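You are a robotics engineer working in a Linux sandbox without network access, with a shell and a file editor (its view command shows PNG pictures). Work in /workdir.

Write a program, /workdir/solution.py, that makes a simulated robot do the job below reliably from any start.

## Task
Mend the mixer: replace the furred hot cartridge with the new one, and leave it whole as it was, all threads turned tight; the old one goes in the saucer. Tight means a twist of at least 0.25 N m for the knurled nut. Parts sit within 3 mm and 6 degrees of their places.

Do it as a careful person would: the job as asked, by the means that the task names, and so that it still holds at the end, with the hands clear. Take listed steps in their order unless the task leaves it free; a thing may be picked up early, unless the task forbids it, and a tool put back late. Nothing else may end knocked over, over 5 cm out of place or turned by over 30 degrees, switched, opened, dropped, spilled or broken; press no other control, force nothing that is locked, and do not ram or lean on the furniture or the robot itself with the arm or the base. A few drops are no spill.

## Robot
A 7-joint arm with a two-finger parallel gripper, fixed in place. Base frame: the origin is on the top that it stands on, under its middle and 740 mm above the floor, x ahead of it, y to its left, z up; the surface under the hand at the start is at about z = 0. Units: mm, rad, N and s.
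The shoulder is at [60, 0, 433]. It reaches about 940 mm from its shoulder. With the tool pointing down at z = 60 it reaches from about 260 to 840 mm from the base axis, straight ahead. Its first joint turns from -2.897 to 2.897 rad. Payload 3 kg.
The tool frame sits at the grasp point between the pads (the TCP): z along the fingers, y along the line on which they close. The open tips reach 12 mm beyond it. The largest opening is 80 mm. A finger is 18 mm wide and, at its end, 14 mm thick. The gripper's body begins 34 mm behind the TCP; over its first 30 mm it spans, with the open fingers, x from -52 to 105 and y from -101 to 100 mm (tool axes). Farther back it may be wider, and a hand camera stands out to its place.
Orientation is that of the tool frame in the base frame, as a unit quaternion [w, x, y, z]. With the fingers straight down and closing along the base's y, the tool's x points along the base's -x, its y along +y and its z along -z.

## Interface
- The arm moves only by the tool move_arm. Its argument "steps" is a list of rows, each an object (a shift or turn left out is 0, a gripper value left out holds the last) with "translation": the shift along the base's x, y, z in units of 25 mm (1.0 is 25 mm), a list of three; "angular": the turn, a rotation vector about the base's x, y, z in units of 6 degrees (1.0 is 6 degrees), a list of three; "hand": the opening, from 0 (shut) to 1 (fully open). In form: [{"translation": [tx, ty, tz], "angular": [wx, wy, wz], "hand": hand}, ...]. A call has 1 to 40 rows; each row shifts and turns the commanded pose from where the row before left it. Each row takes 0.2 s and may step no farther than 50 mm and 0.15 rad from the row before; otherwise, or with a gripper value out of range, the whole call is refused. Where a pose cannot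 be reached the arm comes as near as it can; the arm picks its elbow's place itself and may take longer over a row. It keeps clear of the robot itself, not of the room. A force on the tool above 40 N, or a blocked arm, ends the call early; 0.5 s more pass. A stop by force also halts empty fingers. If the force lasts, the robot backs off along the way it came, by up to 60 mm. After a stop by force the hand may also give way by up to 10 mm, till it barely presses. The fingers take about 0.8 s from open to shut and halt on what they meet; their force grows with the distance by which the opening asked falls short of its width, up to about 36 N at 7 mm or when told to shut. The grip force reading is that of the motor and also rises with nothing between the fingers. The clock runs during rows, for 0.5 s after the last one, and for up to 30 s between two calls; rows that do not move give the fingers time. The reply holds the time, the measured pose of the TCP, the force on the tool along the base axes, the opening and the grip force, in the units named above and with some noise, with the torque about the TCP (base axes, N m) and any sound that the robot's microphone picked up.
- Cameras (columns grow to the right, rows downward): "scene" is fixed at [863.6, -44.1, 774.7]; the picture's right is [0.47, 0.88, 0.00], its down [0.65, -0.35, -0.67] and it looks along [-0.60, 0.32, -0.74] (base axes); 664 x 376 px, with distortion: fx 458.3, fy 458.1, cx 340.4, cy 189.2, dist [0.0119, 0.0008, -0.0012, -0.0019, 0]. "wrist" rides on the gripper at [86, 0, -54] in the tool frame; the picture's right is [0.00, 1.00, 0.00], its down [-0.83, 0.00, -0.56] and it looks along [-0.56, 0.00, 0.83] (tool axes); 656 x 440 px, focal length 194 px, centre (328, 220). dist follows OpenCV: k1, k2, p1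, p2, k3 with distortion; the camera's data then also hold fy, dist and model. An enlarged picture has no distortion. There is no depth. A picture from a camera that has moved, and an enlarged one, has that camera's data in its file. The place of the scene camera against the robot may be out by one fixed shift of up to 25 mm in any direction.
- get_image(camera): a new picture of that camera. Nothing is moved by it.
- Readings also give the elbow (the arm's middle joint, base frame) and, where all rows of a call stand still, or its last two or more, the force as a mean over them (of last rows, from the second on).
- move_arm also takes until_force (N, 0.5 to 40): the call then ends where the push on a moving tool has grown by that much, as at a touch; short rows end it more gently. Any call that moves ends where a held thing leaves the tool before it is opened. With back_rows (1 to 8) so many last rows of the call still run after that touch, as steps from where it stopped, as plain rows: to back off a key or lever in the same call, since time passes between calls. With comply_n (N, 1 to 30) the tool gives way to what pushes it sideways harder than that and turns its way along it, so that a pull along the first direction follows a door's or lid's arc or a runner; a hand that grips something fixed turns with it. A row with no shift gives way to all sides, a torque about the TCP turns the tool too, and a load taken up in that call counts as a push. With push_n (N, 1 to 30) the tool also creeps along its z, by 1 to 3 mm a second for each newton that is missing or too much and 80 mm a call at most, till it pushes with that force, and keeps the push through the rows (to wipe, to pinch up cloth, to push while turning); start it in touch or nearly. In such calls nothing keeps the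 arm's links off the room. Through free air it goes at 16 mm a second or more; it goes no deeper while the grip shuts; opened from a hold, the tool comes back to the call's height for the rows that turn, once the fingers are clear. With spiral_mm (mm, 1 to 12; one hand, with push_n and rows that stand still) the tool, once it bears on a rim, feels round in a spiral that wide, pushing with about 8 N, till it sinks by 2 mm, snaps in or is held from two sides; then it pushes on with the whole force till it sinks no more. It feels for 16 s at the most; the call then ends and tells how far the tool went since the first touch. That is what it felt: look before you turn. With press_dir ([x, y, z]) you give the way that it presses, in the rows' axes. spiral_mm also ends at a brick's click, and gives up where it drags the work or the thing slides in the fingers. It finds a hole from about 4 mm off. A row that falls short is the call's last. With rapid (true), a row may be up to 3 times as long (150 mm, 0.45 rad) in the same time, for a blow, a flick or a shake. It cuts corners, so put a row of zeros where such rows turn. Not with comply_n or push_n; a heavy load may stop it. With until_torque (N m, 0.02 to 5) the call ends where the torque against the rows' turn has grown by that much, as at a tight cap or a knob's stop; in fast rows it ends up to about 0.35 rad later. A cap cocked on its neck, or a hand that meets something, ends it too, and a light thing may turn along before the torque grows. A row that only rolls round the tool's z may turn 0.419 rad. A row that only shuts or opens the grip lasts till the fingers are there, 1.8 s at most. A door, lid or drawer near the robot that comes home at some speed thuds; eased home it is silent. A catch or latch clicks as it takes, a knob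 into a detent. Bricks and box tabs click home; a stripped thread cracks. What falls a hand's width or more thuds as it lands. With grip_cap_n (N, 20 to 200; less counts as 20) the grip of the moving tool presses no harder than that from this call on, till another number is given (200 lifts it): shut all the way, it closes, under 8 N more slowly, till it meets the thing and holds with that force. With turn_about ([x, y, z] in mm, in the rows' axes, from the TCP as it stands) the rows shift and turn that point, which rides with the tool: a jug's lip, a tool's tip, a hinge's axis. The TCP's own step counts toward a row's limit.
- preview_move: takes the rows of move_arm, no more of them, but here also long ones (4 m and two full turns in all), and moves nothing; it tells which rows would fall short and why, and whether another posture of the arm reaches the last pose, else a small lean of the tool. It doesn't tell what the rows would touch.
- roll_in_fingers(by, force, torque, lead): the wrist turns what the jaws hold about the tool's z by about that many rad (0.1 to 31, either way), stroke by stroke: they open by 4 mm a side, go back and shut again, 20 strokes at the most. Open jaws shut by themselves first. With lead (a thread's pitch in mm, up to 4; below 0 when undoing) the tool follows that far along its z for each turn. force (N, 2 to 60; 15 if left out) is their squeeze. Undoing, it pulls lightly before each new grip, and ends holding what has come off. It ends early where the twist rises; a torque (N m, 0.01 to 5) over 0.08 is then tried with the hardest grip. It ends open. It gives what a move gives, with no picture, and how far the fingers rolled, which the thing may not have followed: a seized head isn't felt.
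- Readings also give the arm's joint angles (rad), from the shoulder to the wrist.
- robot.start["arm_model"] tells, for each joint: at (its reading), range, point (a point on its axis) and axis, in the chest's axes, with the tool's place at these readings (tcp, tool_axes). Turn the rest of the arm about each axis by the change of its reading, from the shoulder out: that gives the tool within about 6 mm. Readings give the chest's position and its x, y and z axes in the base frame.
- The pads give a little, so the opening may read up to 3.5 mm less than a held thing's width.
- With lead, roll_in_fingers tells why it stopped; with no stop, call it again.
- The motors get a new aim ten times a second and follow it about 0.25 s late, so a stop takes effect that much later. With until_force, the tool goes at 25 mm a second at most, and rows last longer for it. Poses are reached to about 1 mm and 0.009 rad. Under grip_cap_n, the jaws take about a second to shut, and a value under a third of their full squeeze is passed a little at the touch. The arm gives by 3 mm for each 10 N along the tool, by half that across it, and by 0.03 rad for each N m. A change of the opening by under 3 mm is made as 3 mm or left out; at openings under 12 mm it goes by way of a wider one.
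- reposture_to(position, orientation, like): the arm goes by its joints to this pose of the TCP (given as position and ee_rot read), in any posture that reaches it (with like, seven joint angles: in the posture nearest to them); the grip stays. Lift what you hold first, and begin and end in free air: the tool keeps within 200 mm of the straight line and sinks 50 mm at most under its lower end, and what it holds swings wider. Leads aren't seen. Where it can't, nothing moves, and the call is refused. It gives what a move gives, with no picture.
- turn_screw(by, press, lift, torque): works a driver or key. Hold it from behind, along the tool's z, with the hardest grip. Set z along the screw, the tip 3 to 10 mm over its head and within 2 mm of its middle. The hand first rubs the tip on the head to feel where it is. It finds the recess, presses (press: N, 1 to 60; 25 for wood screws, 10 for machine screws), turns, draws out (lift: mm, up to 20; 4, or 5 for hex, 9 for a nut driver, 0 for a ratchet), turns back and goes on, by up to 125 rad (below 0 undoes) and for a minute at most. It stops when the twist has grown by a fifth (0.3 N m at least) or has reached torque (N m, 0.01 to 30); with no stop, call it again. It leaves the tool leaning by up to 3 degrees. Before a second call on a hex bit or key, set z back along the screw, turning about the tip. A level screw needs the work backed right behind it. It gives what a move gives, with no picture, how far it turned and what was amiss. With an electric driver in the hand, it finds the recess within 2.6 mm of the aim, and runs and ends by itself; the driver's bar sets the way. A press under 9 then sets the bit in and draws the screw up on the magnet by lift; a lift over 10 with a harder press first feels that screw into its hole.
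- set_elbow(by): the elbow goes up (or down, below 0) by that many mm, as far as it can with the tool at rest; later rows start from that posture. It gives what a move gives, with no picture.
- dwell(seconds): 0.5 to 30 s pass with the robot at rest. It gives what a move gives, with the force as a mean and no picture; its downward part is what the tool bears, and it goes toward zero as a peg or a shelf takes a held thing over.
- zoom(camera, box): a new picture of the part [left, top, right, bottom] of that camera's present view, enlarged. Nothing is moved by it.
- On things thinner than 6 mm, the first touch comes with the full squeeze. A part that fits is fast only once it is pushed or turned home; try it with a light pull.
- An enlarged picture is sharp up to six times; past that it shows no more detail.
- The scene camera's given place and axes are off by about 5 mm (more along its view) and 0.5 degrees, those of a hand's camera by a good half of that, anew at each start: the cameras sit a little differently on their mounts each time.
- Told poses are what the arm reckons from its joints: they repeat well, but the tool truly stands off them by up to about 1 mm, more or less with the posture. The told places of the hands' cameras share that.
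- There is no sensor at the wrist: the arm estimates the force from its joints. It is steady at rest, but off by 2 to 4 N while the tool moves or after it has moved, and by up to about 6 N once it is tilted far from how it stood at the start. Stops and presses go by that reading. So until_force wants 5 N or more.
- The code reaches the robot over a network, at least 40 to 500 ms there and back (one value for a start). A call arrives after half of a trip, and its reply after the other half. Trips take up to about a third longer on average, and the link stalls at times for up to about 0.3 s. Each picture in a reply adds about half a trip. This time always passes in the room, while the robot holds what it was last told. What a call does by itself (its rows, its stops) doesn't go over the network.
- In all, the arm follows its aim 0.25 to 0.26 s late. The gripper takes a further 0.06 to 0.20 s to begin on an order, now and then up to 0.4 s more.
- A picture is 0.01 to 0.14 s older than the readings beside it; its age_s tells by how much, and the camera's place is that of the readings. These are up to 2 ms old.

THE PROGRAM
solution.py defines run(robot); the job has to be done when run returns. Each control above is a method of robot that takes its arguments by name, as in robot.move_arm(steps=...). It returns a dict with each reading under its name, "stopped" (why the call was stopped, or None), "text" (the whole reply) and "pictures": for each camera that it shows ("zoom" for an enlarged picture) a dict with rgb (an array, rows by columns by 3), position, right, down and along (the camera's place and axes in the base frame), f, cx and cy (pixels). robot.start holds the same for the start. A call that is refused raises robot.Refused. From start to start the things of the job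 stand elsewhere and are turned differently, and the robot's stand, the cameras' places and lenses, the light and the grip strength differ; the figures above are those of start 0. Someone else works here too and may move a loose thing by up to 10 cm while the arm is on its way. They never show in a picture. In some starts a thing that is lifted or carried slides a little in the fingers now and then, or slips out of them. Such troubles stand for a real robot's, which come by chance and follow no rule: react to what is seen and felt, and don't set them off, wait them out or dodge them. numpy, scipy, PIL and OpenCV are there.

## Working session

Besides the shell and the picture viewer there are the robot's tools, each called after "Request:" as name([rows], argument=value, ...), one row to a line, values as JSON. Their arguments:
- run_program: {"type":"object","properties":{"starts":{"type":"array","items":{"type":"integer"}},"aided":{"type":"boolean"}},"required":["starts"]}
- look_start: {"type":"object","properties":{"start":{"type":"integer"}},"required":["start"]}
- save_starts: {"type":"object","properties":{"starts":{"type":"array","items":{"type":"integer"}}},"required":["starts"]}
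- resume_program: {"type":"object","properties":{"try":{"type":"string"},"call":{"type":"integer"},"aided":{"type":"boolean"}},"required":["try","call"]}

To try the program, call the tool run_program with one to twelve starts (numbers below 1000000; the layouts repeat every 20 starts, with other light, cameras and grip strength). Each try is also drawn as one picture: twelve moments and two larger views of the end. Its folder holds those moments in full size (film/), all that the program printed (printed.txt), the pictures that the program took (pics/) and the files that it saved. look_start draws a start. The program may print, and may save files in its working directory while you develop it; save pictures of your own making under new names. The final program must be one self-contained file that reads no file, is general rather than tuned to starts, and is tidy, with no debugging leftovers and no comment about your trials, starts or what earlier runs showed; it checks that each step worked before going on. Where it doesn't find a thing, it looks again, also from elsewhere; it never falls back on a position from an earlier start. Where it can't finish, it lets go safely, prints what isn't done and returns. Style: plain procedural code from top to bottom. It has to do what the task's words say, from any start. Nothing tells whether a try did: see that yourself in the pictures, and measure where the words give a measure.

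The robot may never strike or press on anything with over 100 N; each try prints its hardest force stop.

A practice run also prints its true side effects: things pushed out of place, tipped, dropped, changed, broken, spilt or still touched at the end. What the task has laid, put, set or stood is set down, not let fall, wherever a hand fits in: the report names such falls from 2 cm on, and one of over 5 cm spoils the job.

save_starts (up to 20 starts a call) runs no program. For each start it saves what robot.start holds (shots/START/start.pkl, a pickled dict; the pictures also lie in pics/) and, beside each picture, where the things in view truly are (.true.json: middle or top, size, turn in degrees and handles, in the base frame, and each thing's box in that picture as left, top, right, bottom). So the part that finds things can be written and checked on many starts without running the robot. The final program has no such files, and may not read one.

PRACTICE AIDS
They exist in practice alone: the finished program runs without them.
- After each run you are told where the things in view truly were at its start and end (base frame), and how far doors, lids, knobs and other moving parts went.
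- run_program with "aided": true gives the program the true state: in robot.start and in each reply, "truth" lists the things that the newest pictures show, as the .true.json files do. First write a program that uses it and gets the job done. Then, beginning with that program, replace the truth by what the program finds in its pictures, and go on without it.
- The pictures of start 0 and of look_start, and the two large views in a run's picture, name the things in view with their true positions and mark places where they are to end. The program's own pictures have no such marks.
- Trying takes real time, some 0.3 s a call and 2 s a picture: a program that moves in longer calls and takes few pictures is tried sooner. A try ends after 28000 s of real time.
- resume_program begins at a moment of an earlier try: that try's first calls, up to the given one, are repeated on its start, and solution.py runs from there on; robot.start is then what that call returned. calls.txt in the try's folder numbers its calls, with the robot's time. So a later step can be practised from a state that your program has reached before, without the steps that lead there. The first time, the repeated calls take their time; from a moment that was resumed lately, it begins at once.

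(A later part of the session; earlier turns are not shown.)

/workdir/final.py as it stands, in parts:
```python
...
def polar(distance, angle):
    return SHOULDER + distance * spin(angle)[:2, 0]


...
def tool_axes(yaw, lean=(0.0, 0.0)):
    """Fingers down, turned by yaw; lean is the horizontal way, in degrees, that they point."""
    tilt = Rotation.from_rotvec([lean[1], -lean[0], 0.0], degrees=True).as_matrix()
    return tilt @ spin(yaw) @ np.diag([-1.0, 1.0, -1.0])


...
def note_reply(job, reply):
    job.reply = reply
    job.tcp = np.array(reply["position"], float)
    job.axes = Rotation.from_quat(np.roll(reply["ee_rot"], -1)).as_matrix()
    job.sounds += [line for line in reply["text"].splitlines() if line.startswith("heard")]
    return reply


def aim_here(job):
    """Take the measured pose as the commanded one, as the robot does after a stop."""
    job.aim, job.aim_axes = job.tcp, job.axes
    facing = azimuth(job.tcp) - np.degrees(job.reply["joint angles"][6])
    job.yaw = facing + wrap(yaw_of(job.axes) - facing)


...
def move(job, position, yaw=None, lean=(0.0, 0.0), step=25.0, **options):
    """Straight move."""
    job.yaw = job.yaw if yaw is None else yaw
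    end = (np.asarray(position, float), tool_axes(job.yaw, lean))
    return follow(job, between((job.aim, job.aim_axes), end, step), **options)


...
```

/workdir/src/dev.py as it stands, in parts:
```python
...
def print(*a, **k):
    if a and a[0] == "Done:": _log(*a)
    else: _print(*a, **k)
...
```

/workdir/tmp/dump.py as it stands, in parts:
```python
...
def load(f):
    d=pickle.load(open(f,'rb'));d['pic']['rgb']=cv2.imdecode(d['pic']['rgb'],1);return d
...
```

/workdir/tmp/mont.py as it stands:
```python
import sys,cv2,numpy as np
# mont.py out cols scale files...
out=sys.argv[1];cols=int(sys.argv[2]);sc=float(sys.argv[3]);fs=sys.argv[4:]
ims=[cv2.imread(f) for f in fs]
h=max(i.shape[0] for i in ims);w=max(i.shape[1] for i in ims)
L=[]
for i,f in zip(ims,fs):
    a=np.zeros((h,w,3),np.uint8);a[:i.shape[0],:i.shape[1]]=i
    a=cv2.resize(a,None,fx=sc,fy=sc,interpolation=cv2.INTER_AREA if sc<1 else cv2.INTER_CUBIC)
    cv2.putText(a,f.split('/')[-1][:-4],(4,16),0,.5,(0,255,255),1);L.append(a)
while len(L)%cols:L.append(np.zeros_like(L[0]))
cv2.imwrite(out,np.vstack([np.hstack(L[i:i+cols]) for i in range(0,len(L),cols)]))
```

View /workdir/tmp/m.png

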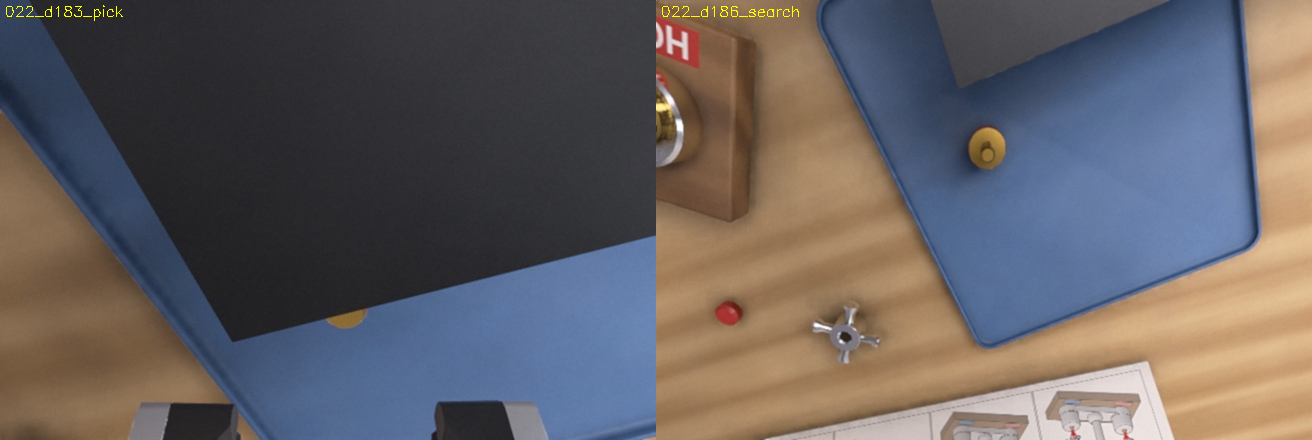

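Request:
run_program(starts=[24], aided=true)

```text
start 24: the program ran to its end; ended at 1 s after 4 calls; force stops 0; side effects: none; picture: runs/023_start24/film.png
truly, at the start (base frame, mm): spare mixer tap middle [88.0, 565.0, 124.0], turned 81.0 degrees; new cartridge middle [-85.0, 336.0, 34.0], turned 39.0 degrees; chrome shroud middle [100.0, 487.0, 79.0], turned 81.0 degrees; cross head middle [100.0, 487.0, 112.0], turned 81.0 degrees; chrome shroud middle [124.0, 635.0, 79.0], turned 81.0 degrees; cross head middle [124.0, 635.0, 112.0], turned 81.0 degrees; hot index button middle [100.0, 487.0, 129.0], turned 81.0 degrees; cold index button middle [124.0, 635.0, 129.0], turned 81.0 degrees; mixer scrap top [263.0, 791.0, 5.0], turned 20.0 degrees; blue parts tray middle [-136.0, 321.0, 5.0], turned 39.0 degrees
truly, at the end (base frame, mm): spare mixer tap middle [88.0, 565.0, 124.0], turned 81.0 degrees; new cartridge middle [-85.0, 336.0, 34.0], turned 39.0 degrees; chrome shroud middle [100.0, 487.0, 79.0], turned 81.0 degrees; cross head middle [100.0, 487.0, 112.0], turned 81.0 degrees; chrome shroud middle [124.0, 635.0, 79.0], turned 81.0 degrees; cross head middle [124.0, 635.0, 112.0], turned 81.0 degrees; hot index button middle [100.0, 487.0, 129.0], turned 81.0 degrees; cold index button middle [124.0, 635.0, 129.0], turned 81.0 degrees; mixer scrap top [263.0, 791.0, 5.0], turned 20.0 degrees; blue parts tray middle [-136.0, 321.0, 5.0], turned 39.0 degrees
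start [-188.2, 365.2, 386.3] [0.89, -0.74, 1.18, 2.43, 0.74, 1.17, 1.6] [-118.0, -97.9, 689.0] 0.0
refused 80 450 440 it found no way there; nothing moved
refused 60 450 440 it found no way there; nothing moved
refused 90 500 500 it found no way there; nothing moved
refused 30 500 500 it found no way there; nothing moved
```

```bash
cd /workdir; python3 - <<'E'
import json,glob,numpy as np
for s in range(20):
    T={}
    for f in glob.glob(f'shots/{s}/*.true.json')+glob.glob(f'shots/{s}/pics/*.true.json'):
        d=json.load(open(f)); d=d if isinstance(d,list) else d.get('things',d)
        for t in d: T.setdefault(t['name'],t)
    def P(n):
        t=T.get(n)
        if not t: return '      none      '
        c=t.get('centre') or t.get('middle') or t.get('top'); return '(%4d,%4d) az%4d r%3d'%(c[0],c[1],np.degrees(np.arctan2(c[1],c[0]-60)),np.hypot(c[0]-60,c[1]))
    print(s,'hot',P('hot index button'),'yaw',T.get('spare mixer tap',{}).get('yaw'),'new',P('new cartridge'),'saucer',P('mixer scrap'),'leaf',P('mixer tap leaflet'))
E
cat > tmp/exp1.py <<'E'

def run(robot):
    job = SimpleNamespace(robot=robot, sounds=[], mount=np.zeros(6), hot=None, room=None, places={}, held=None)
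    note_reply(job, robot.start); aim_here(job)
    def show(t): print(t, job.reply["position"], np.round(job.reply["joint angles"], 2).tolist(), job.reply["elbow"], job.reply["time_s"], [l[:140] for l in job.reply["text"].splitlines() if "reach" in l or "body" in l or "elbow" in l[1:]])
    def elbow(by):
        try: note_reply(job, robot.set_elbow(by=by)); show("elbow")
        except robot.Refused as e: print("refused", e)
    def go(r, az, z, yaw, lean=(0,0)):
        move(job, [*polar(r, az), z], yaw, lean); show(("go", r, az, z, yaw))
    show("start")
    elbow(100)
    go(520, 120, 420, 20)
    go(520, 100, 420, 50)
    go(520, 80, 420, 80)
    elbow(100)
    q = np.roll(Rotation.from_matrix(tool_axes(80)).as_quat(), 1)
    try:
        note_reply(job, robot.reposture_to(position=job.reply["position"], orientation=q.tolist(), like=[float(np.radians(80)), 0, 0.0, 2.1, 0.0, 1.0, 0.0])); show("rep"); aim_here(job)
    except robot.Refused as e: print("refused", e)
    go(450, 95, 400, 95)
    go(400, 105, 300, 105)
    go(366, 113, 200, 113)
    go(366, 113, 100, 113)
    go(366, 113, 100, 60)
    go(366, 113, 200, 60)
    go(490, 85, 200, 81)
E
cat final.py tmp/exp1.py > solution.py
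```

```text
0 hot ( 299, 290) az  50 r375 yaw -30.0 new ( 113, 259) az  78 r264 saucer ( 622, 277) az  26 r626 leaf       none      
1 hot ( 240, 398) az  65 r436 yaw 76.0 new ( -33, 358) az 104 r369 saucer ( 394, 737) az  65 r809 leaf       none      
2 hot ( 430, 213) az  29 r426 yaw -29.0 new ( 229, 246) az  55 r298 saucer ( 767, 264) az  20 r754 leaf ( 489, 550) az  52 r697
3 hot ( 443, 317) az  39 r497 yaw -8.0 new ( 253, 243) az  51 r310 saucer ( 796, 353) az  25 r816 leaf ( 461, 545) az  53 r676
4 hot ( 100, 487) az  85 r488 yaw 81.0 new ( -85, 336) az 113 r365 saucer ( 263, 791) az  75 r816 leaf (-138, 719) az 105 r745
5 hot ( 394, 337) az  45 r474 yaw -15.0 new ( 190, 283) az  65 r311 saucer ( 749, 281) az  22 r744 leaf ( 411, 583) az  58 r680
6 hot ( 478,  97) az  13 r429 yaw 9.0 new ( 252, 258) az  53 r321 saucer ( 779, 232) az  17 r755 leaf ( 584, 536) az  45 r749
7 hot ( 169, 282) az  68 r302 yaw 52.0 new       none       saucer ( 289, 618) az  69 r659 leaf       none      
8 hot ( 508, 208) az  24 r493 yaw -27.0 new ( 281, 315) az  54 r384 saucer ( 843, 350) az  24 r857 leaf       none      
9 hot ( 330, 166) az  31 r316 yaw -38.0 new       none       saucer ( 708, 293) az  24 r711 leaf       none      
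10 hot ( 217, 413) az  69 r441 yaw 46.0 new ( -13, 347) az 101 r354 saucer ( 337, 709) az  68 r761 leaf       none      
11 hot ( 475, -78) az -10 r422 yaw -51.0 new ( 313,  16) az   3 r253 saucer ( 738,-261) az -21 r726 leaf ( 649,  95) az   9 r596
12 hot ( 439, 240) az  32 r448 yaw 17.0 new ( 253, 271) az  54 r332 saucer ( 810, 268) az  19 r796 leaf ( 518, 558) az  50 r721
13 hot ( 214, 466) az  71 r490 yaw 47.0 new (  -7, 366) az 100 r372 saucer ( 419, 731) az  63 r814 leaf ( -87, 678) az 102 r693
14 hot ( 435, 228) az  31 r438 yaw -30.0 new ( 228, 245) az  55 r297 saucer ( 771, 351) az  26 r792 leaf       none      
15 hot ( 304, 349) az  55 r425 yaw -37.0 new (  94, 305) az  83 r306 saucer ( 624, 297) az  27 r637 leaf ( 321, 603) az  66 r657
16 hot ( 510, 169) az  20 r480 yaw 23.0 new ( 289, 251) az  47 r339 saucer ( 803, 216) az  16 r773 leaf       none      
17 hot ( 419, 300) az  39 r467 yaw -8.0 new ( 210, 279) az  61 r316 saucer ( 755, 320) az  24 r765 leaf ( 432, 595) az  57 r701
18 hot ( 295, 261) az  48 r351 yaw -45.0 new (  79, 317) az  86 r317 saucer ( 648, 334) az  29 r676 leaf ( 422, 602) az  58 r702
19 hot ( 342, 195) az  34 r342 yaw -15.0 new ( 118, 270) az  77 r276 saucer ( 658, 240) az  21 r644 leaf ( 471, 509) az  51 r654
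```

Request:
run_program(starts=[24], aided=true)

```text
start 24: the program ran to its end; ended at 16 s after 13 calls; force stops 0; side effects: none; picture: runs/024_start24/film.png
truly, at the start (base frame, mm): spare mixer tap middle [88.0, 565.0, 124.0], turned 81.0 degrees; new cartridge middle [-85.0, 336.0, 34.0], turned 39.0 degrees; chrome shroud middle [100.0, 487.0, 79.0], turned 81.0 degrees; cross head middle [100.0, 487.0, 112.0], turned 81.0 degrees; chrome shroud middle [124.0, 635.0, 79.0], turned 81.0 degrees; cross head middle [124.0, 635.0, 112.0], turned 81.0 degrees; hot index button middle [100.0, 487.0, 129.0], turned 81.0 degrees; cold index button middle [124.0, 635.0, 129.0], turned 81.0 degrees; mixer scrap top [263.0, 791.0, 5.0], turned 20.0 degrees; blue parts tray middle [-136.0, 321.0, 5.0], turned 39.0 degrees
truly, at the end (base frame, mm): spare mixer tap middle [88.0, 565.0, 124.0], turned 81.0 degrees; new cartridge middle [-85.0, 336.0, 34.0], turned 39.0 degrees; chrome shroud middle [100.0, 487.0, 79.0], turned 81.0 degrees; cross head middle [100.0, 487.0, 112.0], turned 81.0 degrees; chrome shroud middle [124.0, 635.0, 79.0], turned 81.0 degrees; cross head middle [124.0, 635.0, 112.0], turned 81.0 degrees; hot index button middle [100.0, 487.0, 129.0], turned 81.0 degrees; cold index button middle [124.0, 635.0, 129.0], turned 81.0 degrees; mixer scrap top [263.0, 791.0, 5.0], turned 20.0 degrees; mixer tap leaflet middle [-138.0, 719.0, 133.0], turned 42.0 degrees; blue parts tray middle [-136.0, 321.0, 5.0], turned 39.0 degrees
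far as the arm can: row 1']
('go', 520, 120, 420, 20) [-199.5, 450.6, 420.5] [0.43, -0.95, 1.34, 2.11, 0.93, 1.43, 1.09] [-198.1, -29.9, 630.9] 3.2 []
('go', 520, 100, 420, 50) [-30.4, 512.0, 419.8] [-0.07, -1.38, 1.22, 2.07, 1.23, 1.78, 0.06] [-239.1, 97.9, 522.2] 6.3 []
('go', 520, 80, 420, 80) [-5.1, 512.2, 419.5] [-0.11, -1.39, 1.21, 2.08, 1.23, 1.79, -0.06] [-235.0, 111.1, 518.2] 7.4 ["out of reach, approached as far as the arm can: row 2 (row 2: the arm would meet the robot's body; short by 20.0 mm and 0.052 rad)"]
elbow [-5.3, 512.2, 419.5] [-0.11, -1.39, 1.21, 2.08, 1.23, 1.79, -0.06] [-235.1, 110.0, 517.9] 8.3 ['out of reach, approached as far as the arm can: row 1']
refused it found no way there; nothing moved
('go', 450, 95, 400, 95) [7.9, 479.8, 410.3] [-0.1, -1.55, 1.15, 2.2, 1.3, 1.9, -0.51] [-245.9, 106.1, 473.2] 10.0 ["out of reach, approached as far as the arm can: row 4 (row 4: the arm would meet the robot's body; short by 12.0 mm and 0.122 rad)"]
('go', 400, 105, 300, 105) [8.0, 479.9, 410.3] [-0.1, -1.55, 1.15, 2.2, 1.3, 1.9, -0.51] [-245.9, 106.1, 473.2] 10.8 ["out of reach, approached as far as the arm can: row 1 (row 1: the arm would meet the robot's body; short by 22.0 mm and 0.07 rad)"]
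('go', 366, 113, 200, 113) [8.0, 479.8, 410.3] [-0.1, -1.55, 1.15, 2.2, 1.3, 1.9, -0.51] [-245.9, 106.1, 473.2] 11.7 ["out of reach, approached as far as the arm can: row 1 (row 1: the arm would meet the robot's body; short by 25.0 mm and 0.052 rad)"]
('go', 366, 113, 100, 113) [2.6, 469.9, 389.7] [-0.08, -1.64, 1.16, 2.25, 1.36, 1.93, -0.56] [-251.0, 100.1, 444.0] 12.7 ["out of reach, approached as far as the arm can: row 2 (row 2: the arm would meet the robot's body; short by 24.0 mm and 0.052 rad)"]
('go', 366, 113, 100, 60) [2.6, 469.9, 389.8] [-0.08, -1.64, 1.16, 2.25, 1.36, 1.93, -0.56] [-251.0, 100.1, 444.0] 13.6 ["out of reach, approached as far as the arm can: row 1 (row 1: the arm would meet the robot's body; short by 24.0 mm and 0.017 rad)"]
('go', 366, 113, 200, 60) [2.6, 469.9, 389.7] [-0.08, -1.64, 1.16, 2.25, 1.36, 1.93, -0.56] [-251.0, 100.1, 444.0] 14.4 ["out of reach, approached as far as the arm can: row 1 (row 1: the arm would meet the robot's body; short by 25.0 mm and 0.035 rad)"]
('go', 490, 85, 200, 81) [39.7, 477.2, 318.1] [-0.11, -1.72, 1.3, 2.31, 1.5, 1.87, -0.64] [-245.0, 115.0, 407.0] 15.9 ["out of reach, approached as far as the arm can: row 4 (row 4: the arm would meet the robot's body; short by 15.0 mm and 0.0 rad)"]
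```

```bash
cd /workdir; cat runs/024_start24/printed.txt | head -3; ls runs/024_start24/film runs/024_start24/pics; python3 tmp/mont.py tmp/m.png 2 1.0 $(ls runs/024_start24/film/* | sed -n '1p;4p;7p;12p'); cat runs/024_start24/pics/000_scene.json | head -40
```

```text
start [-188.2, 365.2, 386.3] [0.89, -0.74, 1.18, 2.43, 0.74, 1.17, 1.6] [-118.0, -97.9, 689.0] 0.0 []
elbow [-188.1, 365.2, 386.2] [0.96, -0.64, 1.13, 2.44, 0.65, 1.1, 1.67] [-94.1, -89.0, 707.0] 1.0 ['out of reach, approached as far as the arm can: row 1']
('go', 520, 120, 420, 20) [-199.5, 450.6, 420.5] [0.43, -0.95, 1.34, 2.11, 0.93, 1.43, 1.09] [-198.1, -29.9, 630.9] 3.2 []
runs/024_start24/film:
00_0s.png
01_0s.png
02_6s.png
03_6s.png
04_6s.png
05_6s.png
06_12s.png
07_12s.png
08_12s.png
09_12s.png
10_16s.png
11_16s.png

runs/024_start24/pics:
000_scene.json
000_scene.png
000_wrist.json
000_wrist.png
{"position": [646.8, 645.6, 867.1], "right": [-0.2409, 0.9705, 0.0], "down": [0.7376, 0.1831, -0.6499], "along": [-0.6308, -0.1566, -0.76], "f": 398.3, "cx": 340.4, "cy": 189.2, "fy": 398.1, "dist": [0.0119, 0.0008, -0.0012, -0.0019, 0], "model": "radial", "age_s": 0.033}
```

View /workdir/tmp/m.png

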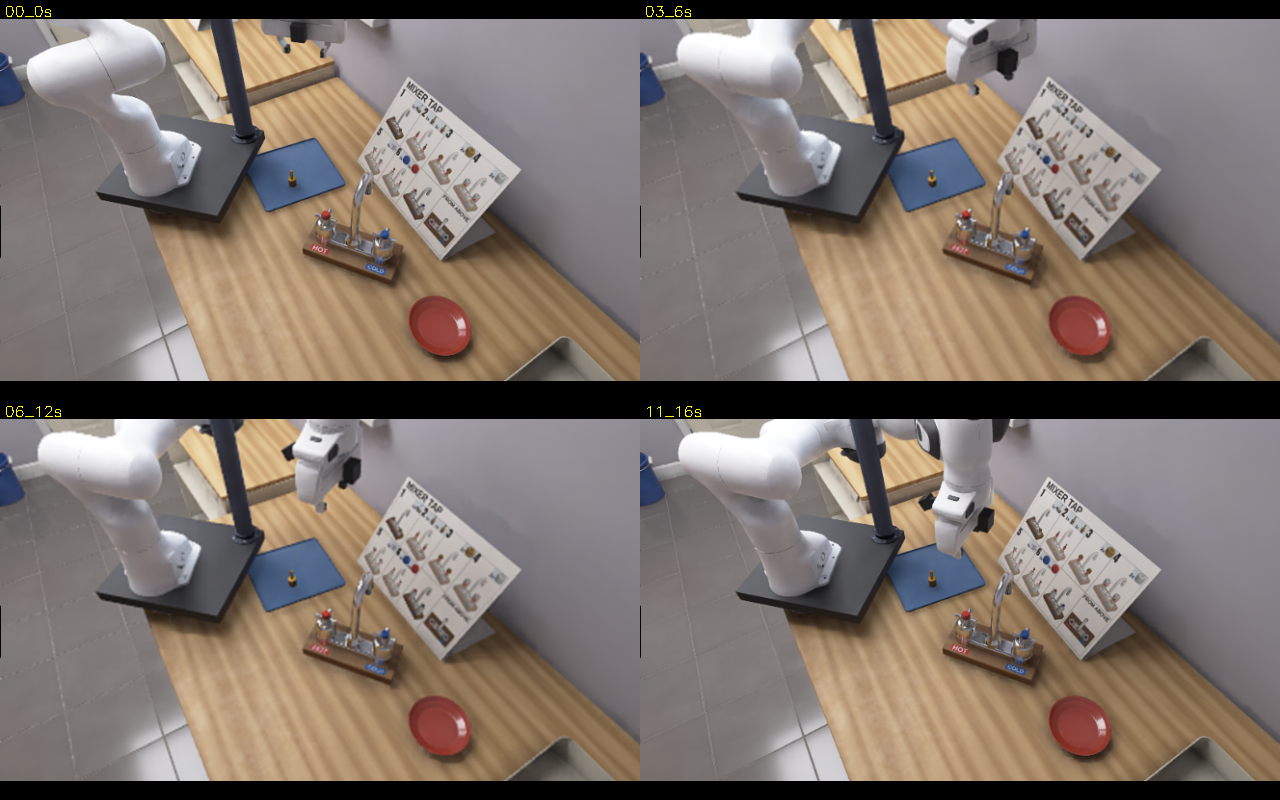

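```bash
cd /workdir; python3 - <<'E'
import json,cv2,numpy as np,sys
sys.path.insert(0,'tmp');from kin import fk
np.set_printoptions(suppress=True,precision=0)
c=json.load(open('runs/024_start24/pics/000_scene.json'))
def un(u,v,z):
    r=np.array(c['right'])*(u-c['cx'])/c['f']+np.array(c['down'])*(v-c['cy'])/c['f']+np.array(c['along']);p=np.array(c['position']);return p+r*(z-p[2])/r[2]
im=cv2.imread('runs/024_start24/pics/000_scene.png');cv2.imwrite('tmp/m.png',cv2.resize(im[:240,:420],None,fx=3,fy=3,interpolation=cv2.INTER_CUBIC))
for u,v in ((255,121),(229,210),(101,190),(275,118)):print(un(u,v,100))
for q in ([0.89,-0.74,1.18,2.43,0.74,1.17,1.6],[-0.11,-1.39,1.21,2.08,1.23,1.79,-0.06],[0.5,-1.3,1.1,2.5,1.0,1.6,-0.6],[-0.11,-1.72,1.3,2.31,1.5,1.87,-0.64],[0.79,-0.18,1.04,2.3,0.19,0.94,1.72]):
    t,_,p,_=fk(q);print(t,p[[1,2,3,4,5,6]].round().tolist())
E
```

```text
[-187.  177.  100.]
[140. 241. 100.]
[ 159. -100.  100.]
[-215.  230.  100.]
[-190.  363.  386.] [[60.0, 0.0, 433.0], [-74.0, -166.0, 666.0], [-119.0, -100.0, 688.0], [-188.0, 275.0, 593.0], [-188.0, 275.0, 593.0], [-191.0, 363.0, 486.0]]
[ -5. 512. 421.] [[60.0, 0.0, 433.0], [-249.0, 34.0, 490.0], [-235.0, 110.0, 519.0], [-60.0, 444.0, 628.0], [-60.0, 444.0, 628.0], [-5.0, 512.0, 521.0]]
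[-59. 368. 409.] [[60.0, 0.0, 433.0], [-207.0, -146.0, 518.0], [-234.0, -77.0, 554.0], [-110.0, 291.0, 614.0], [-110.0, 291.0, 614.0], [-63.0, 368.0, 508.0]]
[ 37. 478. 320.] [[60.0, 0.0, 433.0], [-251.0, 34.0, 386.0], [-245.0, 114.0, 408.0], [-28.0, 419.0, 527.0], [-28.0, 419.0, 527.0], [37.0, 478.0, 420.0]]
[-78. 479. 384.] [[60.0, 0.0, 433.0], [20.0, -40.0, 744.0], [-1.0, 39.0, 751.0], [-66.0, 392.0, 591.0], [-66.0, 392.0, 591.0], [-78.0, 479.0, 484.0]]
```

View /workdir/tmp/m.png

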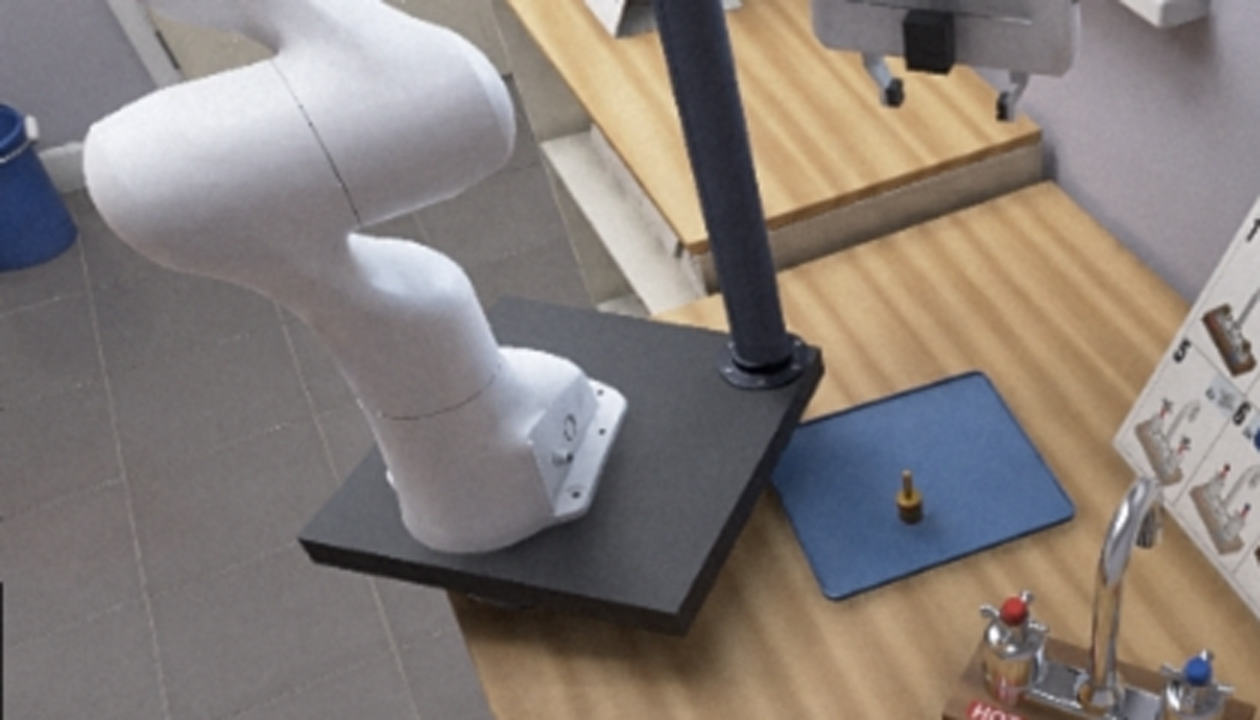

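```bash
cd /workdir; ls shots/0 shots/0/pics 2>/dev/null | head; python3 tmp/mont.py tmp/m.png 3 0.7 $(for s in 0 1 3 4 7 10 12 13 18; do ls shots/$s/pics/*scene.png; done)
```

```text
shots/0:
pics
start.pkl

shots/0/pics:
000_scene.json
000_scene.png
000_scene.true.json
000_wrist.json
000_wrist.png
```

View /workdir/tmp/m.png

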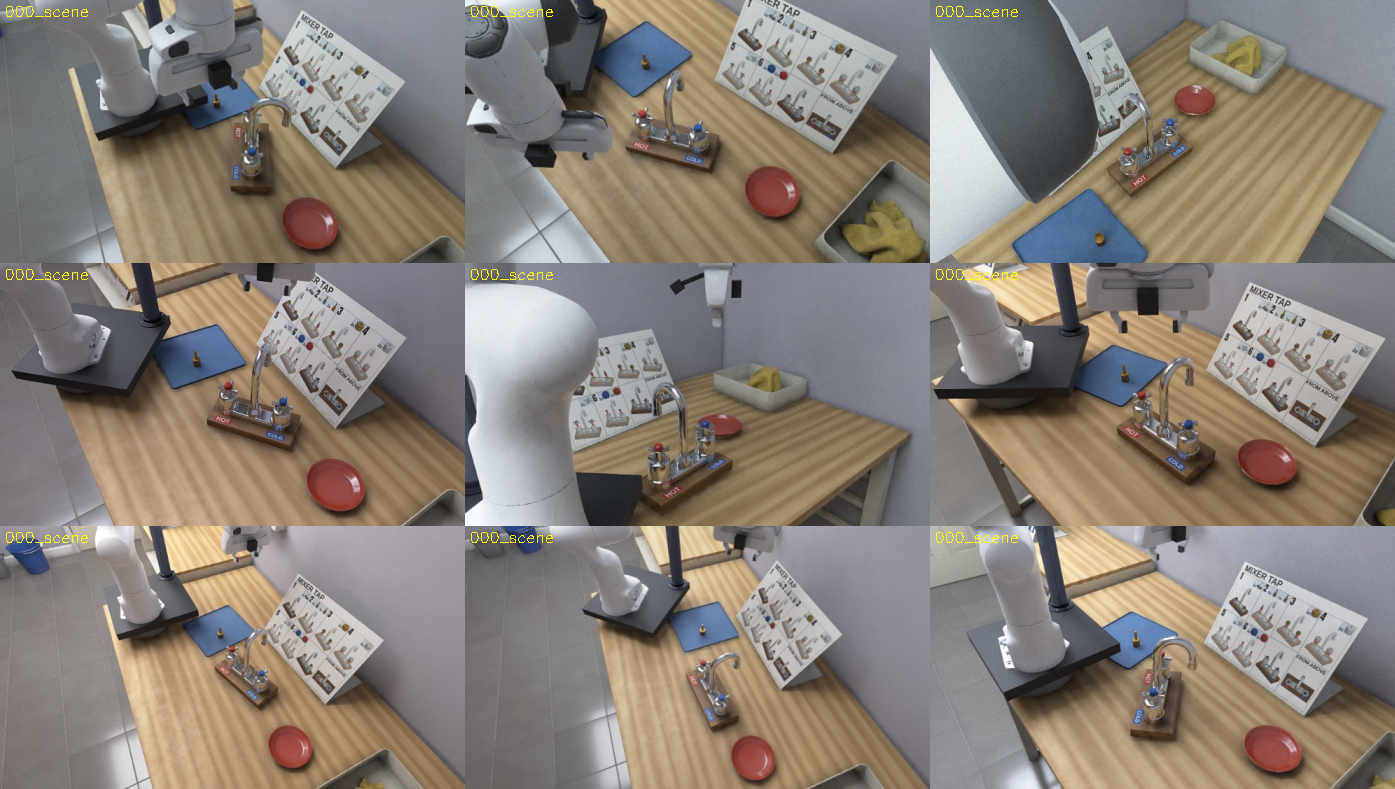

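Request:
save_starts(starts=[44,64,84,104,124,144,33,53,73,93,41,61,81,30,50,70,27,47,35,38])

```text
shots/44: start.pkl, pics/000_scene.true.json, pics/000_wrist.true.json
shots/64: start.pkl, pics/000_scene.true.json, pics/000_wrist.true.json
shots/84: start.pkl, pics/000_scene.true.json, pics/000_wrist.true.json
shots/104: start.pkl, pics/000_scene.true.json, pics/000_wrist.true.json
shots/124: start.pkl, pics/000_scene.true.json, pics/000_wrist.true.json
shots/144: start.pkl, pics/000_scene.true.json, pics/000_wrist.true.json
shots/33: start.pkl, pics/000_scene.true.json, pics/000_wrist.true.json
shots/53: start.pkl, pics/000_scene.true.json, pics/000_wrist.true.json
shots/73: start.pkl, pics/000_scene.true.json, pics/000_wrist.true.json
shots/93: start.pkl, pics/000_scene.true.json, pics/000_wrist.true.json
shots/41: start.pkl, pics/000_scene.true.json, pics/000_wrist.true.json
shots/61: start.pkl, pics/000_scene.true.json, pics/000_wrist.true.json
shots/81: start.pkl, pics/000_scene.true.json, pics/000_wrist.true.json
shots/30: start.pkl, pics/000_scene.true.json, pics/000_wrist.true.json
shots/50: start.pkl, pics/000_scene.true.json, pics/000_wrist.true.json
shots/70: start.pkl, pics/000_scene.true.json, pics/000_wrist.true.json
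shots/27: start.pkl, pics/000_scene.true.json, pics/000_wrist.true.json
shots/47: start.pkl, pics/000_scene.true.json, pics/000_wrist.true.json
shots/35: start.pkl, pics/000_scene.true.json, pics/000_wrist.true.json
shots/38: start.pkl, pics/000_scene.true.json, pics/000_wrist.true.json
```

```bash
cd /workdir; python3 - <<'E'
import pickle,glob,numpy as np
for s in [44, 64, 84, 104, 124, 144, 33, 53, 73, 93, 41, 61, 81, 30, 50, 70, 27, 47, 35, 38]:
    d=pickle.load(open(f'shots/{s}/start.pkl','rb'));p=d['position']
    print(s,p,'az%d r%d'%(np.degrees(np.arctan2(p[1],p[0]-60)),np.hypot(p[1],p[0]-60)),np.round(d['joint angles'],2).tolist(),d['elbow'])
E
cat > tmp/exp1.py <<'E'

def run(robot):
    job = SimpleNamespace(robot=robot, sounds=[], mount=np.zeros(6), hot=None, room=None, places={}, held=None)
    note_reply(job, robot.start); aim_here(job)
    def show(t): print(t, job.reply["position"], np.round(job.reply["joint angles"], 2).tolist(), job.reply["elbow"], job.reply["time_s"], [l[:140] for l in job.reply["text"].splitlines() if "reach" in l or "body" in l or "elbow" in l[1:]])
    def elbow(by):
        try: note_reply(job, robot.set_elbow(by=by)); show("elbow")
        except robot.Refused as e: print("refused", e)
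    def go(r, az, z, yaw, lean=(0,0)):
        move(job, [*polar(r, az), z], yaw, lean); show(("go", r, az, z, yaw))
    go(441, 124, 400, 60)
    robot.get_image(camera="wrist")
    move(job, job.aim, 20, (20, -45)); show("lean")
    robot.get_image(camera="wrist")
    move(job, job.aim, 0)
    go(441, 124, 500, 0)
    go(441, 124, 600, 0)
    elbow(200)
    go(441, 100, 600, 0)
    go(441, 70, 600, 0)
    go(441, 0, 450, 0)
    move(job, job.aim, 150, (-30, 10)); show("lean")
    robot.get_image(camera="wrist")
E
cat final.py tmp/exp1.py > solution.py
```

```text
44 [363.8, 409.7, 384.1] az53 r510 [0.91, -0.06, 0.03, 2.26, 0.0, 0.93, 0.93] [97.9, 52.2, 753.2]
64 [231.0, 356.7, 339.3] az64 r395 [1.1, -0.32, 0.02, 2.68, 0.01, 0.79, 1.12] [48.0, -19.0, 758.9]
84 [423.3, 366.8, 333.0] az45 r516 [0.77, 0.04, 0.02, 2.3, 0.0, 0.81, 0.79] [125.9, 66.0, 746.0]
104 [98.2, 363.6, 374.3] az84 r365 [1.34, -0.5, 0.12, 2.72, 0.07, 0.92, 1.41] [32.0, -75.2, 750.0]
124 [398.5, 348.0, 360.6] az45 r485 [0.75, -0.09, 0.05, 2.37, 0.0, 0.86, 0.79] [96.0, 39.2, 755.1]
144 [461.5, 317.4, 340.6] az38 r511 [0.64, 0.01, 0.03, 2.31, 0.0, 0.82, 0.67] [127.2, 52.9, 748.0]
33 [352.0, 225.4, 389.5] az37 r368 [0.6, -0.51, 0.06, 2.69, 0.03, 0.96, 0.63] [-10.1, -41.9, 748.9]
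53 [248.6, 416.7, 351.4] az65 r457 [1.12, -0.16, 0.02, 2.48, 0.0, 0.83, 1.14] [71.9, 28.9, 757.9]
73 [-65.6, 462.3, 351.7] az105 r479 [0.96, -0.15, 0.87, 2.4, 0.15, 0.84, 1.72] [11.1, 39.8, 753.1]
93 [104.3, 504.2, 345.7] az84 r506 [1.46, -0.01, 0.02, 2.32, 0.0, 0.83, 1.48] [67.1, 78.1, 749.8]
41 [478.9, 179.3, 308.1] az23 r455 [0.36, -0.08, 0.04, 2.52, 0.0, 0.7, 0.4] [111.1, 22.9, 754.9]
61 [450.1, 258.8, 395.7] az33 r468 [0.52, -0.2, 0.06, 2.39, 0.01, 0.95, 0.57] [74.0, 14.0, 759.0]
81 [12.8, 538.5, 295.6] az95 r540 [1.99, 0.18, -0.34, 2.24, 0.08, 0.74, 1.6] [31.0, 131.0, 731.0]
30 [302.4, 344.8, 318.7] az54 r421 [0.94, -0.2, 0.02, 2.62, 0.01, 0.72, 0.95] [69.0, 14.9, 759.0]
50 [41.1, 411.8, 377.9] az92 r412 [1.16, -0.38, 0.45, 2.58, 0.2, 0.92, 1.46] [7.9, -29.1, 754.0]
70 [-37.7, 494.5, 371.2] az101 r504 [0.9, -0.09, 0.86, 2.3, 0.08, 0.9, 1.7] [27.1, 59.0, 753.0]
27 [449.1, 166.9, 340.6] az23 r423 [0.36, -0.24, 0.04, 2.59, 0.01, 0.79, 0.39] [62.9, 5.0, 759.9]
47 [469.4, 305.0, 345.2] az36 r510 [0.63, 0.0, 0.01, 2.31, 0.0, 0.83, 0.64] [126.1, 49.0, 749.1]
35 [451.5, 154.8, 328.0] az21 r420 [0.34, -0.22, 0.04, 2.61, 0.01, 0.75, 0.37] [69.1, 5.9, 759.2]
38 [449.4, 145.4, 395.2] az20 r415 [0.33, -0.36, 0.03, 2.54, 0.01, 0.95, 0.35] [28.0, -9.0, 758.0]
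```

Request:
run_program(starts=[24], aided=true)

```text
start 24: the program ran to its end; ended at 19 s after 13 calls; force stops 0; side effects: none; picture: runs/026_start24/film.png
truly, at the start (base frame, mm): spare mixer tap middle [88.0, 565.0, 124.0], turned 81.0 degrees; new cartridge middle [-85.0, 336.0, 34.0], turned 39.0 degrees; chrome shroud middle [100.0, 487.0, 79.0], turned 81.0 degrees; cross head middle [100.0, 487.0, 112.0], turned 81.0 degrees; chrome shroud middle [124.0, 635.0, 79.0], turned 81.0 degrees; cross head middle [124.0, 635.0, 112.0], turned 81.0 degrees; hot index button middle [100.0, 487.0, 129.0], turned 81.0 degrees; cold index button middle [124.0, 635.0, 129.0], turned 81.0 degrees; mixer scrap top [263.0, 791.0, 5.0], turned 20.0 degrees; blue parts tray middle [-136.0, 321.0, 5.0], turned 39.0 degrees
truly, at the end (base frame, mm): spare mixer tap middle [88.0, 565.0, 124.0], turned 81.0 degrees; new cartridge middle [-85.0, 336.0, 34.0], turned 39.0 degrees; chrome shroud middle [100.0, 487.0, 79.0], turned 81.0 degrees; cross head middle [100.0, 487.0, 112.0], turned 81.0 degrees; chrome shroud middle [124.0, 635.0, 79.0], turned 81.0 degrees; cross head middle [124.0, 635.0, 112.0], turned 81.0 degrees; hot index button middle [100.0, 487.0, 129.0], turned 81.0 degrees; cold index button middle [124.0, 635.0, 129.0], turned 81.0 degrees; mixer scrap top [263.0, 791.0, 5.0], turned 20.0 degrees
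('go', 441, 124, 400, 60) [-186.8, 365.7, 400.2] [1.02, -0.6, 1.06, 2.43, 0.59, 1.11, 0.66] [-78.1, -86.0, 716.0] 2.4 []
lean [-186.4, 366.0, 400.4] [0.09, -0.95, 1.65, 1.75, 0.57, 2.18, 1.12] [-208.1, 57.8, 611.0] 5.3 []
('go', 441, 124, 500, 0) [-186.4, 365.1, 500.1] [0.61, -1.16, 1.02, 2.19, 0.92, 1.72, 1.4] [-203.1, -100.1, 598.0] 9.0 []
('go', 441, 124, 600, 0) [-186.6, 365.3, 600.0] [0.56, -1.05, 0.91, 1.95, 0.8, 1.88, 1.44] [-185.9, -74.9, 635.1] 10.5 []
elbow [-186.2, 365.4, 600.2] [1.18, -0.55, 0.74, 2.01, 0.36, 1.56, 1.84] [-35.2, -84.1, 733.9] 12.2 ['out of reach, approached as far as the arm can: row 1']
('go', 441, 100, 600, 0) [-77.4, 409.7, 600.3] [-0.09, -1.45, 0.75, 1.92, 1.08, 2.26, 0.91] [-239.9, 82.0, 532.1] 15.8 ["out of reach, approached as far as the arm can: row 6 (row 6: the arm would meet the robot's body; short by 20.0 mm and 0.0 rad)"]
('go', 441, 70, 600, 0) [-77.6, 409.6, 600.3] [-0.08, -1.45, 0.75, 1.92, 1.08, 2.26, 0.91] [-239.9, 82.0, 532.1] 16.6 ["out of reach, approached as far as the arm can: row 1 (row 1: the arm would meet the robot's body; short by 24.0 mm and 0.0 rad)"]
('go', 441, 0, 450, 0) [-70.6, 405.4, 597.9] [-0.11, -1.48, 0.74, 1.94, 1.09, 2.29, 0.87] [-240.9, 88.0, 523.1] 17.5 ["out of reach, approached as far as the arm can: row 1 (row 1: the arm would meet the robot's body; short by 17.0 mm and 0.0 rad)"]
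lean [-71.2, 404.3, 597.9] [-0.12, -1.55, 0.68, 2.0, 1.16, 2.28, 0.56] [-246.1, 90.1, 504.0] 18.7 ["out of reach, approached as far as the arm can: row 3 (row 3: the arm would meet the robot's body; short by 0.0 mm and 0.052 rad)"]
```

```bash
cd /workdir; ls runs/026_start24/pics; python3 tmp/mont.py tmp/m.png 2 1.0 $(ls runs/026_start24/pics/*wrist.png)
```

```text
000_scene.json
000_scene.png
000_wrist.json
000_wrist.png
002_wrist.json
002_wrist.png
005_wrist.json
005_wrist.png
016_wrist.json
016_wrist.png
```

View /workdir/tmp/m.png

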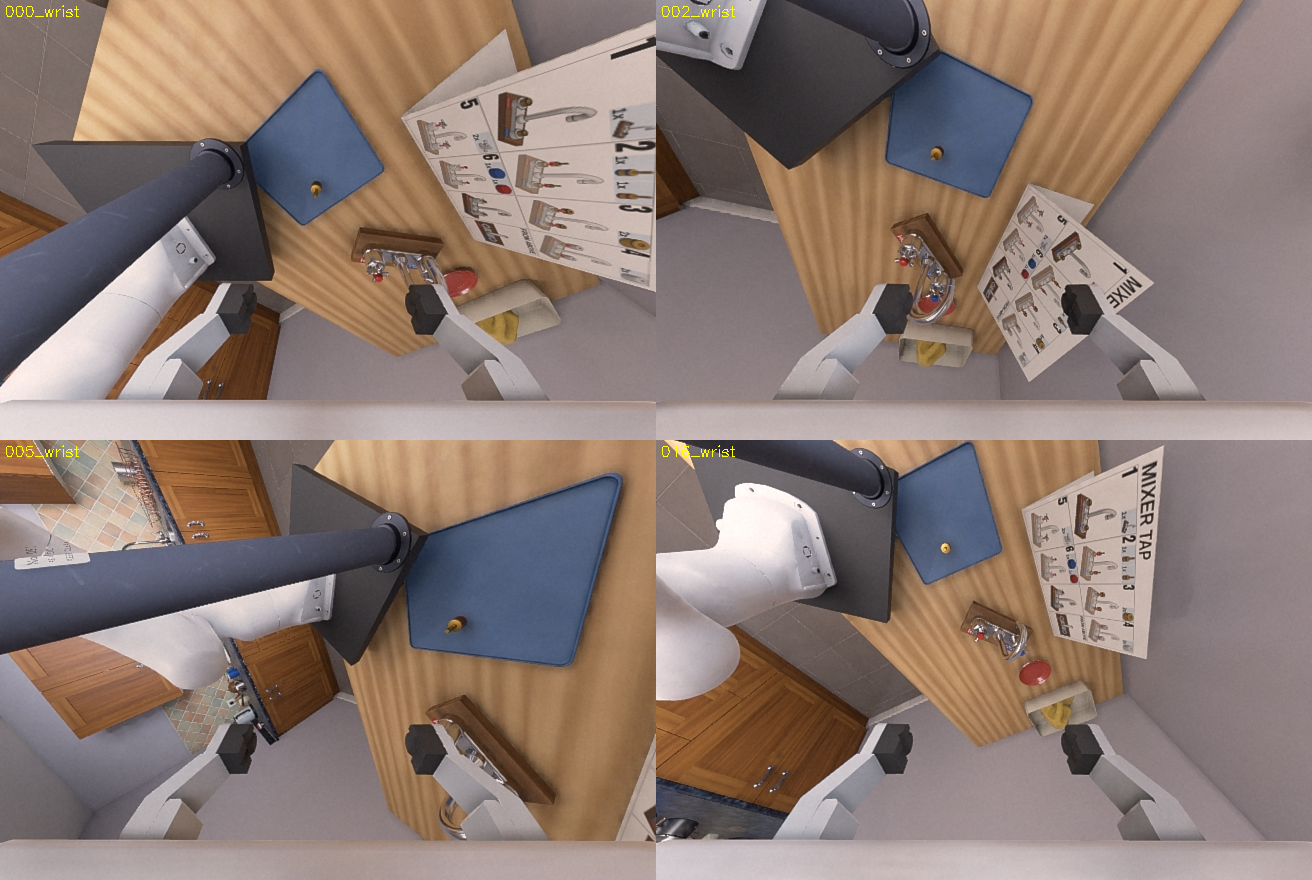

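```bash
cd /workdir; python3 - <<'E'
import sys;sys.path.insert(0,'tmp');from kin import *
for r,z in ((480,450),(450,440),(300,600),(170,750),(170,700),(150,800)):
    f=lambda x:np.r_[fk([0,x[0],0,x[1],0,x[2],0])[0][[0,2]]-[60+r,z],100*fk([0,x[0],0,x[1],0,x[2],0])[1][0,2]]
    s=least_squares(f,[0,2.6,.9],bounds=([-1.72,.11,-.575],[1.72,3.036,3.12]));print(r,z,round(s.cost,2),np.round(s.x,2),np.round(fk([0,s.x[0],0,s.x[1],0,s.x[2],0])[2][[3,5]]).tolist())
print(m['range'])
E
cat > tmp/exp1.py <<'E'

def run(robot):
    job = SimpleNamespace(robot=robot, sounds=[], mount=np.zeros(6), hot=None, room=None, places={}, held=None)
    note_reply(job, robot.start); aim_here(job)
    def show(t): print(t, job.reply["position"], np.round(job.reply["joint angles"], 2).tolist(), job.reply["elbow"], job.reply["time_s"], [l[:140] for l in job.reply["text"].splitlines() if "reach" in l or "body" in l or "elbow" in l[1:]])
    def go(r, az, z, yaw, lean=(0,0)):
        move(job, [*polar(r, az), z], yaw, lean); show(("go", r, az, z, yaw))
    def rep(r, az, z, like):
        q = np.roll(Rotation.from_matrix(tool_axes(az)).as_quat(), 1)
        try:
            note_reply(job, robot.reposture_to(position=[*map(float, polar(r, az)), z], orientation=q.tolist(), like=[float(np.radians(min(az, 163))), like[0], float(np.radians(max(az - 163, 0))), like[1], 0.0, like[2], 0.0])); show(("rep", r, az, z)); aim_here(job); return True
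        except robot.Refused as e: print("refused", r, az, z, e)
    if not rep(480, 175, 450, (-0.1, 2.1, 1.1)):
        go(480, 140, 450, 60); go(480, 160, 450, 120); go(480, 175, 450, 175)
        rep(480, 175, 450, (-0.1, 2.1, 1.1))
    rep(170, 175, 750, (-0.7, 1.9, 1.9))
    rep(170, 70, 750, (-0.7, 1.9, 1.9))
    rep(450, 70, 440, (-0.2, 2.3, 1.0))
    go(450, 95, 400, 95)
    go(400, 105, 300, 105)
    go(366, 113, 200, 113)
    go(366, 113, 100, 113)
    go(366, 113, 100, 60)
    go(366, 113, 200, 60)
    go(490, 85, 200, 81)
E
cat final.py tmp/exp1.py > solution.py
```

```text
480 450 0.0 [-0.22  2.26  1.1 ] [[73.0, -0.0, 759.0], [452.0, -0.0, 657.0]]
450 440 0.0 [-0.3   2.37  1.07] [[46.0, -0.0, 759.0], [422.0, -0.0, 647.0]]
300 600 0.0 [-0.8   2.34  1.6 ] [[-109.0, -0.0, 712.0], [272.0, -0.0, 807.0]]
170 750 0.0 [-0.93  1.96  2.11] [[-144.0, -0.0, 688.0], [142.0, -0.0, 957.0]]
170 700 0.0 [-1.03  2.15  2.02] [[-168.0, -0.0, 666.0], [142.0, 0.0, 907.0]]
150 800 0.0 [-0.86  1.75  2.25] [[-125.0, -0.0, 702.0], [122.0, -0.0, 1007.0]]
[[-2.86234, 2.86234], [-1.72788, 1.72788], [-2.86234, 2.86234], [0.10472, 3.03687], [-2.86234, 2.86234], [-0.57596, 3.12414], [-3.64774, 2.07694]]
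```

Request:
run_program(starts=[24], aided=true)

```text
start 24: the program ran to its end; ended at 22 s after 11 calls; force stops 0; side effects: none; picture: runs/027_start24/film.png
truly, at the start (base frame, mm): spare mixer tap middle [88.0, 565.0, 124.0], turned 81.0 degrees; new cartridge middle [-85.0, 336.0, 34.0], turned 39.0 degrees; chrome shroud middle [100.0, 487.0, 79.0], turned 81.0 degrees; cross head middle [100.0, 487.0, 112.0], turned 81.0 degrees; chrome shroud middle [124.0, 635.0, 79.0], turned 81.0 degrees; cross head middle [124.0, 635.0, 112.0], turned 81.0 degrees; hot index button middle [100.0, 487.0, 129.0], turned 81.0 degrees; cold index button middle [124.0, 635.0, 129.0], turned 81.0 degrees; mixer scrap top [263.0, 791.0, 5.0], turned 20.0 degrees; blue parts tray middle [-136.0, 321.0, 5.0], turned 39.0 degrees
truly, at the end (base frame, mm): spare mixer tap middle [88.0, 565.0, 124.0], turned 81.0 degrees; new cartridge middle [-85.0, 336.0, 34.0], turned 39.0 degrees; chrome shroud middle [100.0, 487.0, 79.0], turned 81.0 degrees; cross head middle [100.0, 487.0, 112.0], turned 81.0 degrees; chrome shroud middle [124.0, 635.0, 79.0], turned 81.0 degrees; cross head middle [124.0, 635.0, 112.0], turned 81.0 degrees; hot index button middle [100.0, 487.0, 129.0], turned 81.0 degrees; cold index button middle [124.0, 635.0, 129.0], turned 81.0 degrees; mixer scrap top [263.0, 791.0, 5.0], turned 20.0 degrees; mixer tap leaflet middle [-138.0, 719.0, 133.0], turned 42.0 degrees; blue parts tray middle [-136.0, 321.0, 5.0], turned 39.0 degrees; saucer middle [263.0, 791.0, 12.0], turned 20.0 degrees
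('rep', 480, 175, 450) [-418.1, 42.0, 449.9] [2.56, -0.24, 0.47, 2.26, 0.12, 1.1, -0.09] [43.9, -34.0, 757.0] 3.5 []
refused 170 175 750 it found no way there; nothing moved
refused 170 70 750 it found no way there; nothing moved
('rep', 450, 70, 440) [213.9, 422.8, 440.4] [1.19, -0.3, 0.02, 2.37, 0.01, 1.08, -0.01] [53.1, -11.8, 759.0] 9.2 []
('go', 450, 95, 400, 95) [20.5, 448.0, 399.9] [1.39, -0.26, 0.26, 2.44, 0.08, 0.96, -0.06] [38.0, -2.0, 759.0] 11.4 []
('go', 400, 105, 300, 105) [-42.6, 386.7, 299.5] [1.48, -0.24, 0.36, 2.7, 0.14, 0.66, -0.1] [31.1, 4.0, 757.9] 13.3 []
('go', 366, 113, 200, 113) [-71.9, 350.9, 226.5] [1.5, -0.08, 0.44, 2.81, 0.09, 0.4, -0.06] [28.1, 52.0, 753.9] 14.7 ["out of reach, approached as far as the arm can: row 4 (row 4: the arm would meet the robot's body; short by 9.0 mm and 0.017 rad)"]
('go', 366, 113, 100, 113) [-73.2, 349.1, 211.3] [1.49, -0.02, 0.45, 2.81, 0.03, 0.35, -0.02] [29.1, 70.1, 750.9] 15.6 ["out of reach, approached as far as the arm can: row 1 (row 1: the arm would meet the robot's body; short by 5.0 mm and 0.0 rad)"]
('go', 366, 113, 100, 60) [-73.7, 348.9, 210.1] [1.49, -0.02, 0.45, 2.81, 0.02, 0.34, -0.01] [30.1, 71.1, 749.9] 16.4 ["out of reach, approached as far as the arm can: row 1 (row 1: the arm would meet the robot's body; short by 15.0 mm and 0.122 rad)"]
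('go', 366, 113, 200, 60) [-74.8, 346.9, 208.1] [2.52, -0.01, -0.59, 2.82, -0.02, 0.33, 0.16] [34.1, 74.1, 750.0] 19.0 ["out of reach, approached as far as the arm can: row 2 (row 2: the arm would meet the robot's body; short by 3.0 mm and 0.122 rad)"]
('go', 490, 85, 200, 81) [103.2, 488.2, 200.3] [2.11, 0.32, -0.58, 2.42, 0.38, 0.49, -0.2] [15.1, 164.9, 711.1] 21.7 []
```

```bash
cd /workdir; cat $(ls -d runs/*_start24 | tail -1)/printed.txt | head -5
```

```text
('rep', 480, 175, 450) [-418.1, 42.0, 449.9] [2.56, -0.24, 0.47, 2.26, 0.12, 1.1, -0.09] [43.9, -34.0, 757.0] 3.5 []
refused 170 175 750 it found no way there; nothing moved
refused 170 70 750 it found no way there; nothing moved
('rep', 450, 70, 440) [213.9, 422.8, 440.4] [1.19, -0.3, 0.02, 2.37, 0.01, 1.08, -0.01] [53.1, -11.8, 759.0] 9.2 []
('go', 450, 95, 400, 95) [20.5, 448.0, 399.9] [1.39, -0.26, 0.26, 2.44, 0.08, 0.96, -0.06] [38.0, -2.0, 759.0] 11.4 []
```

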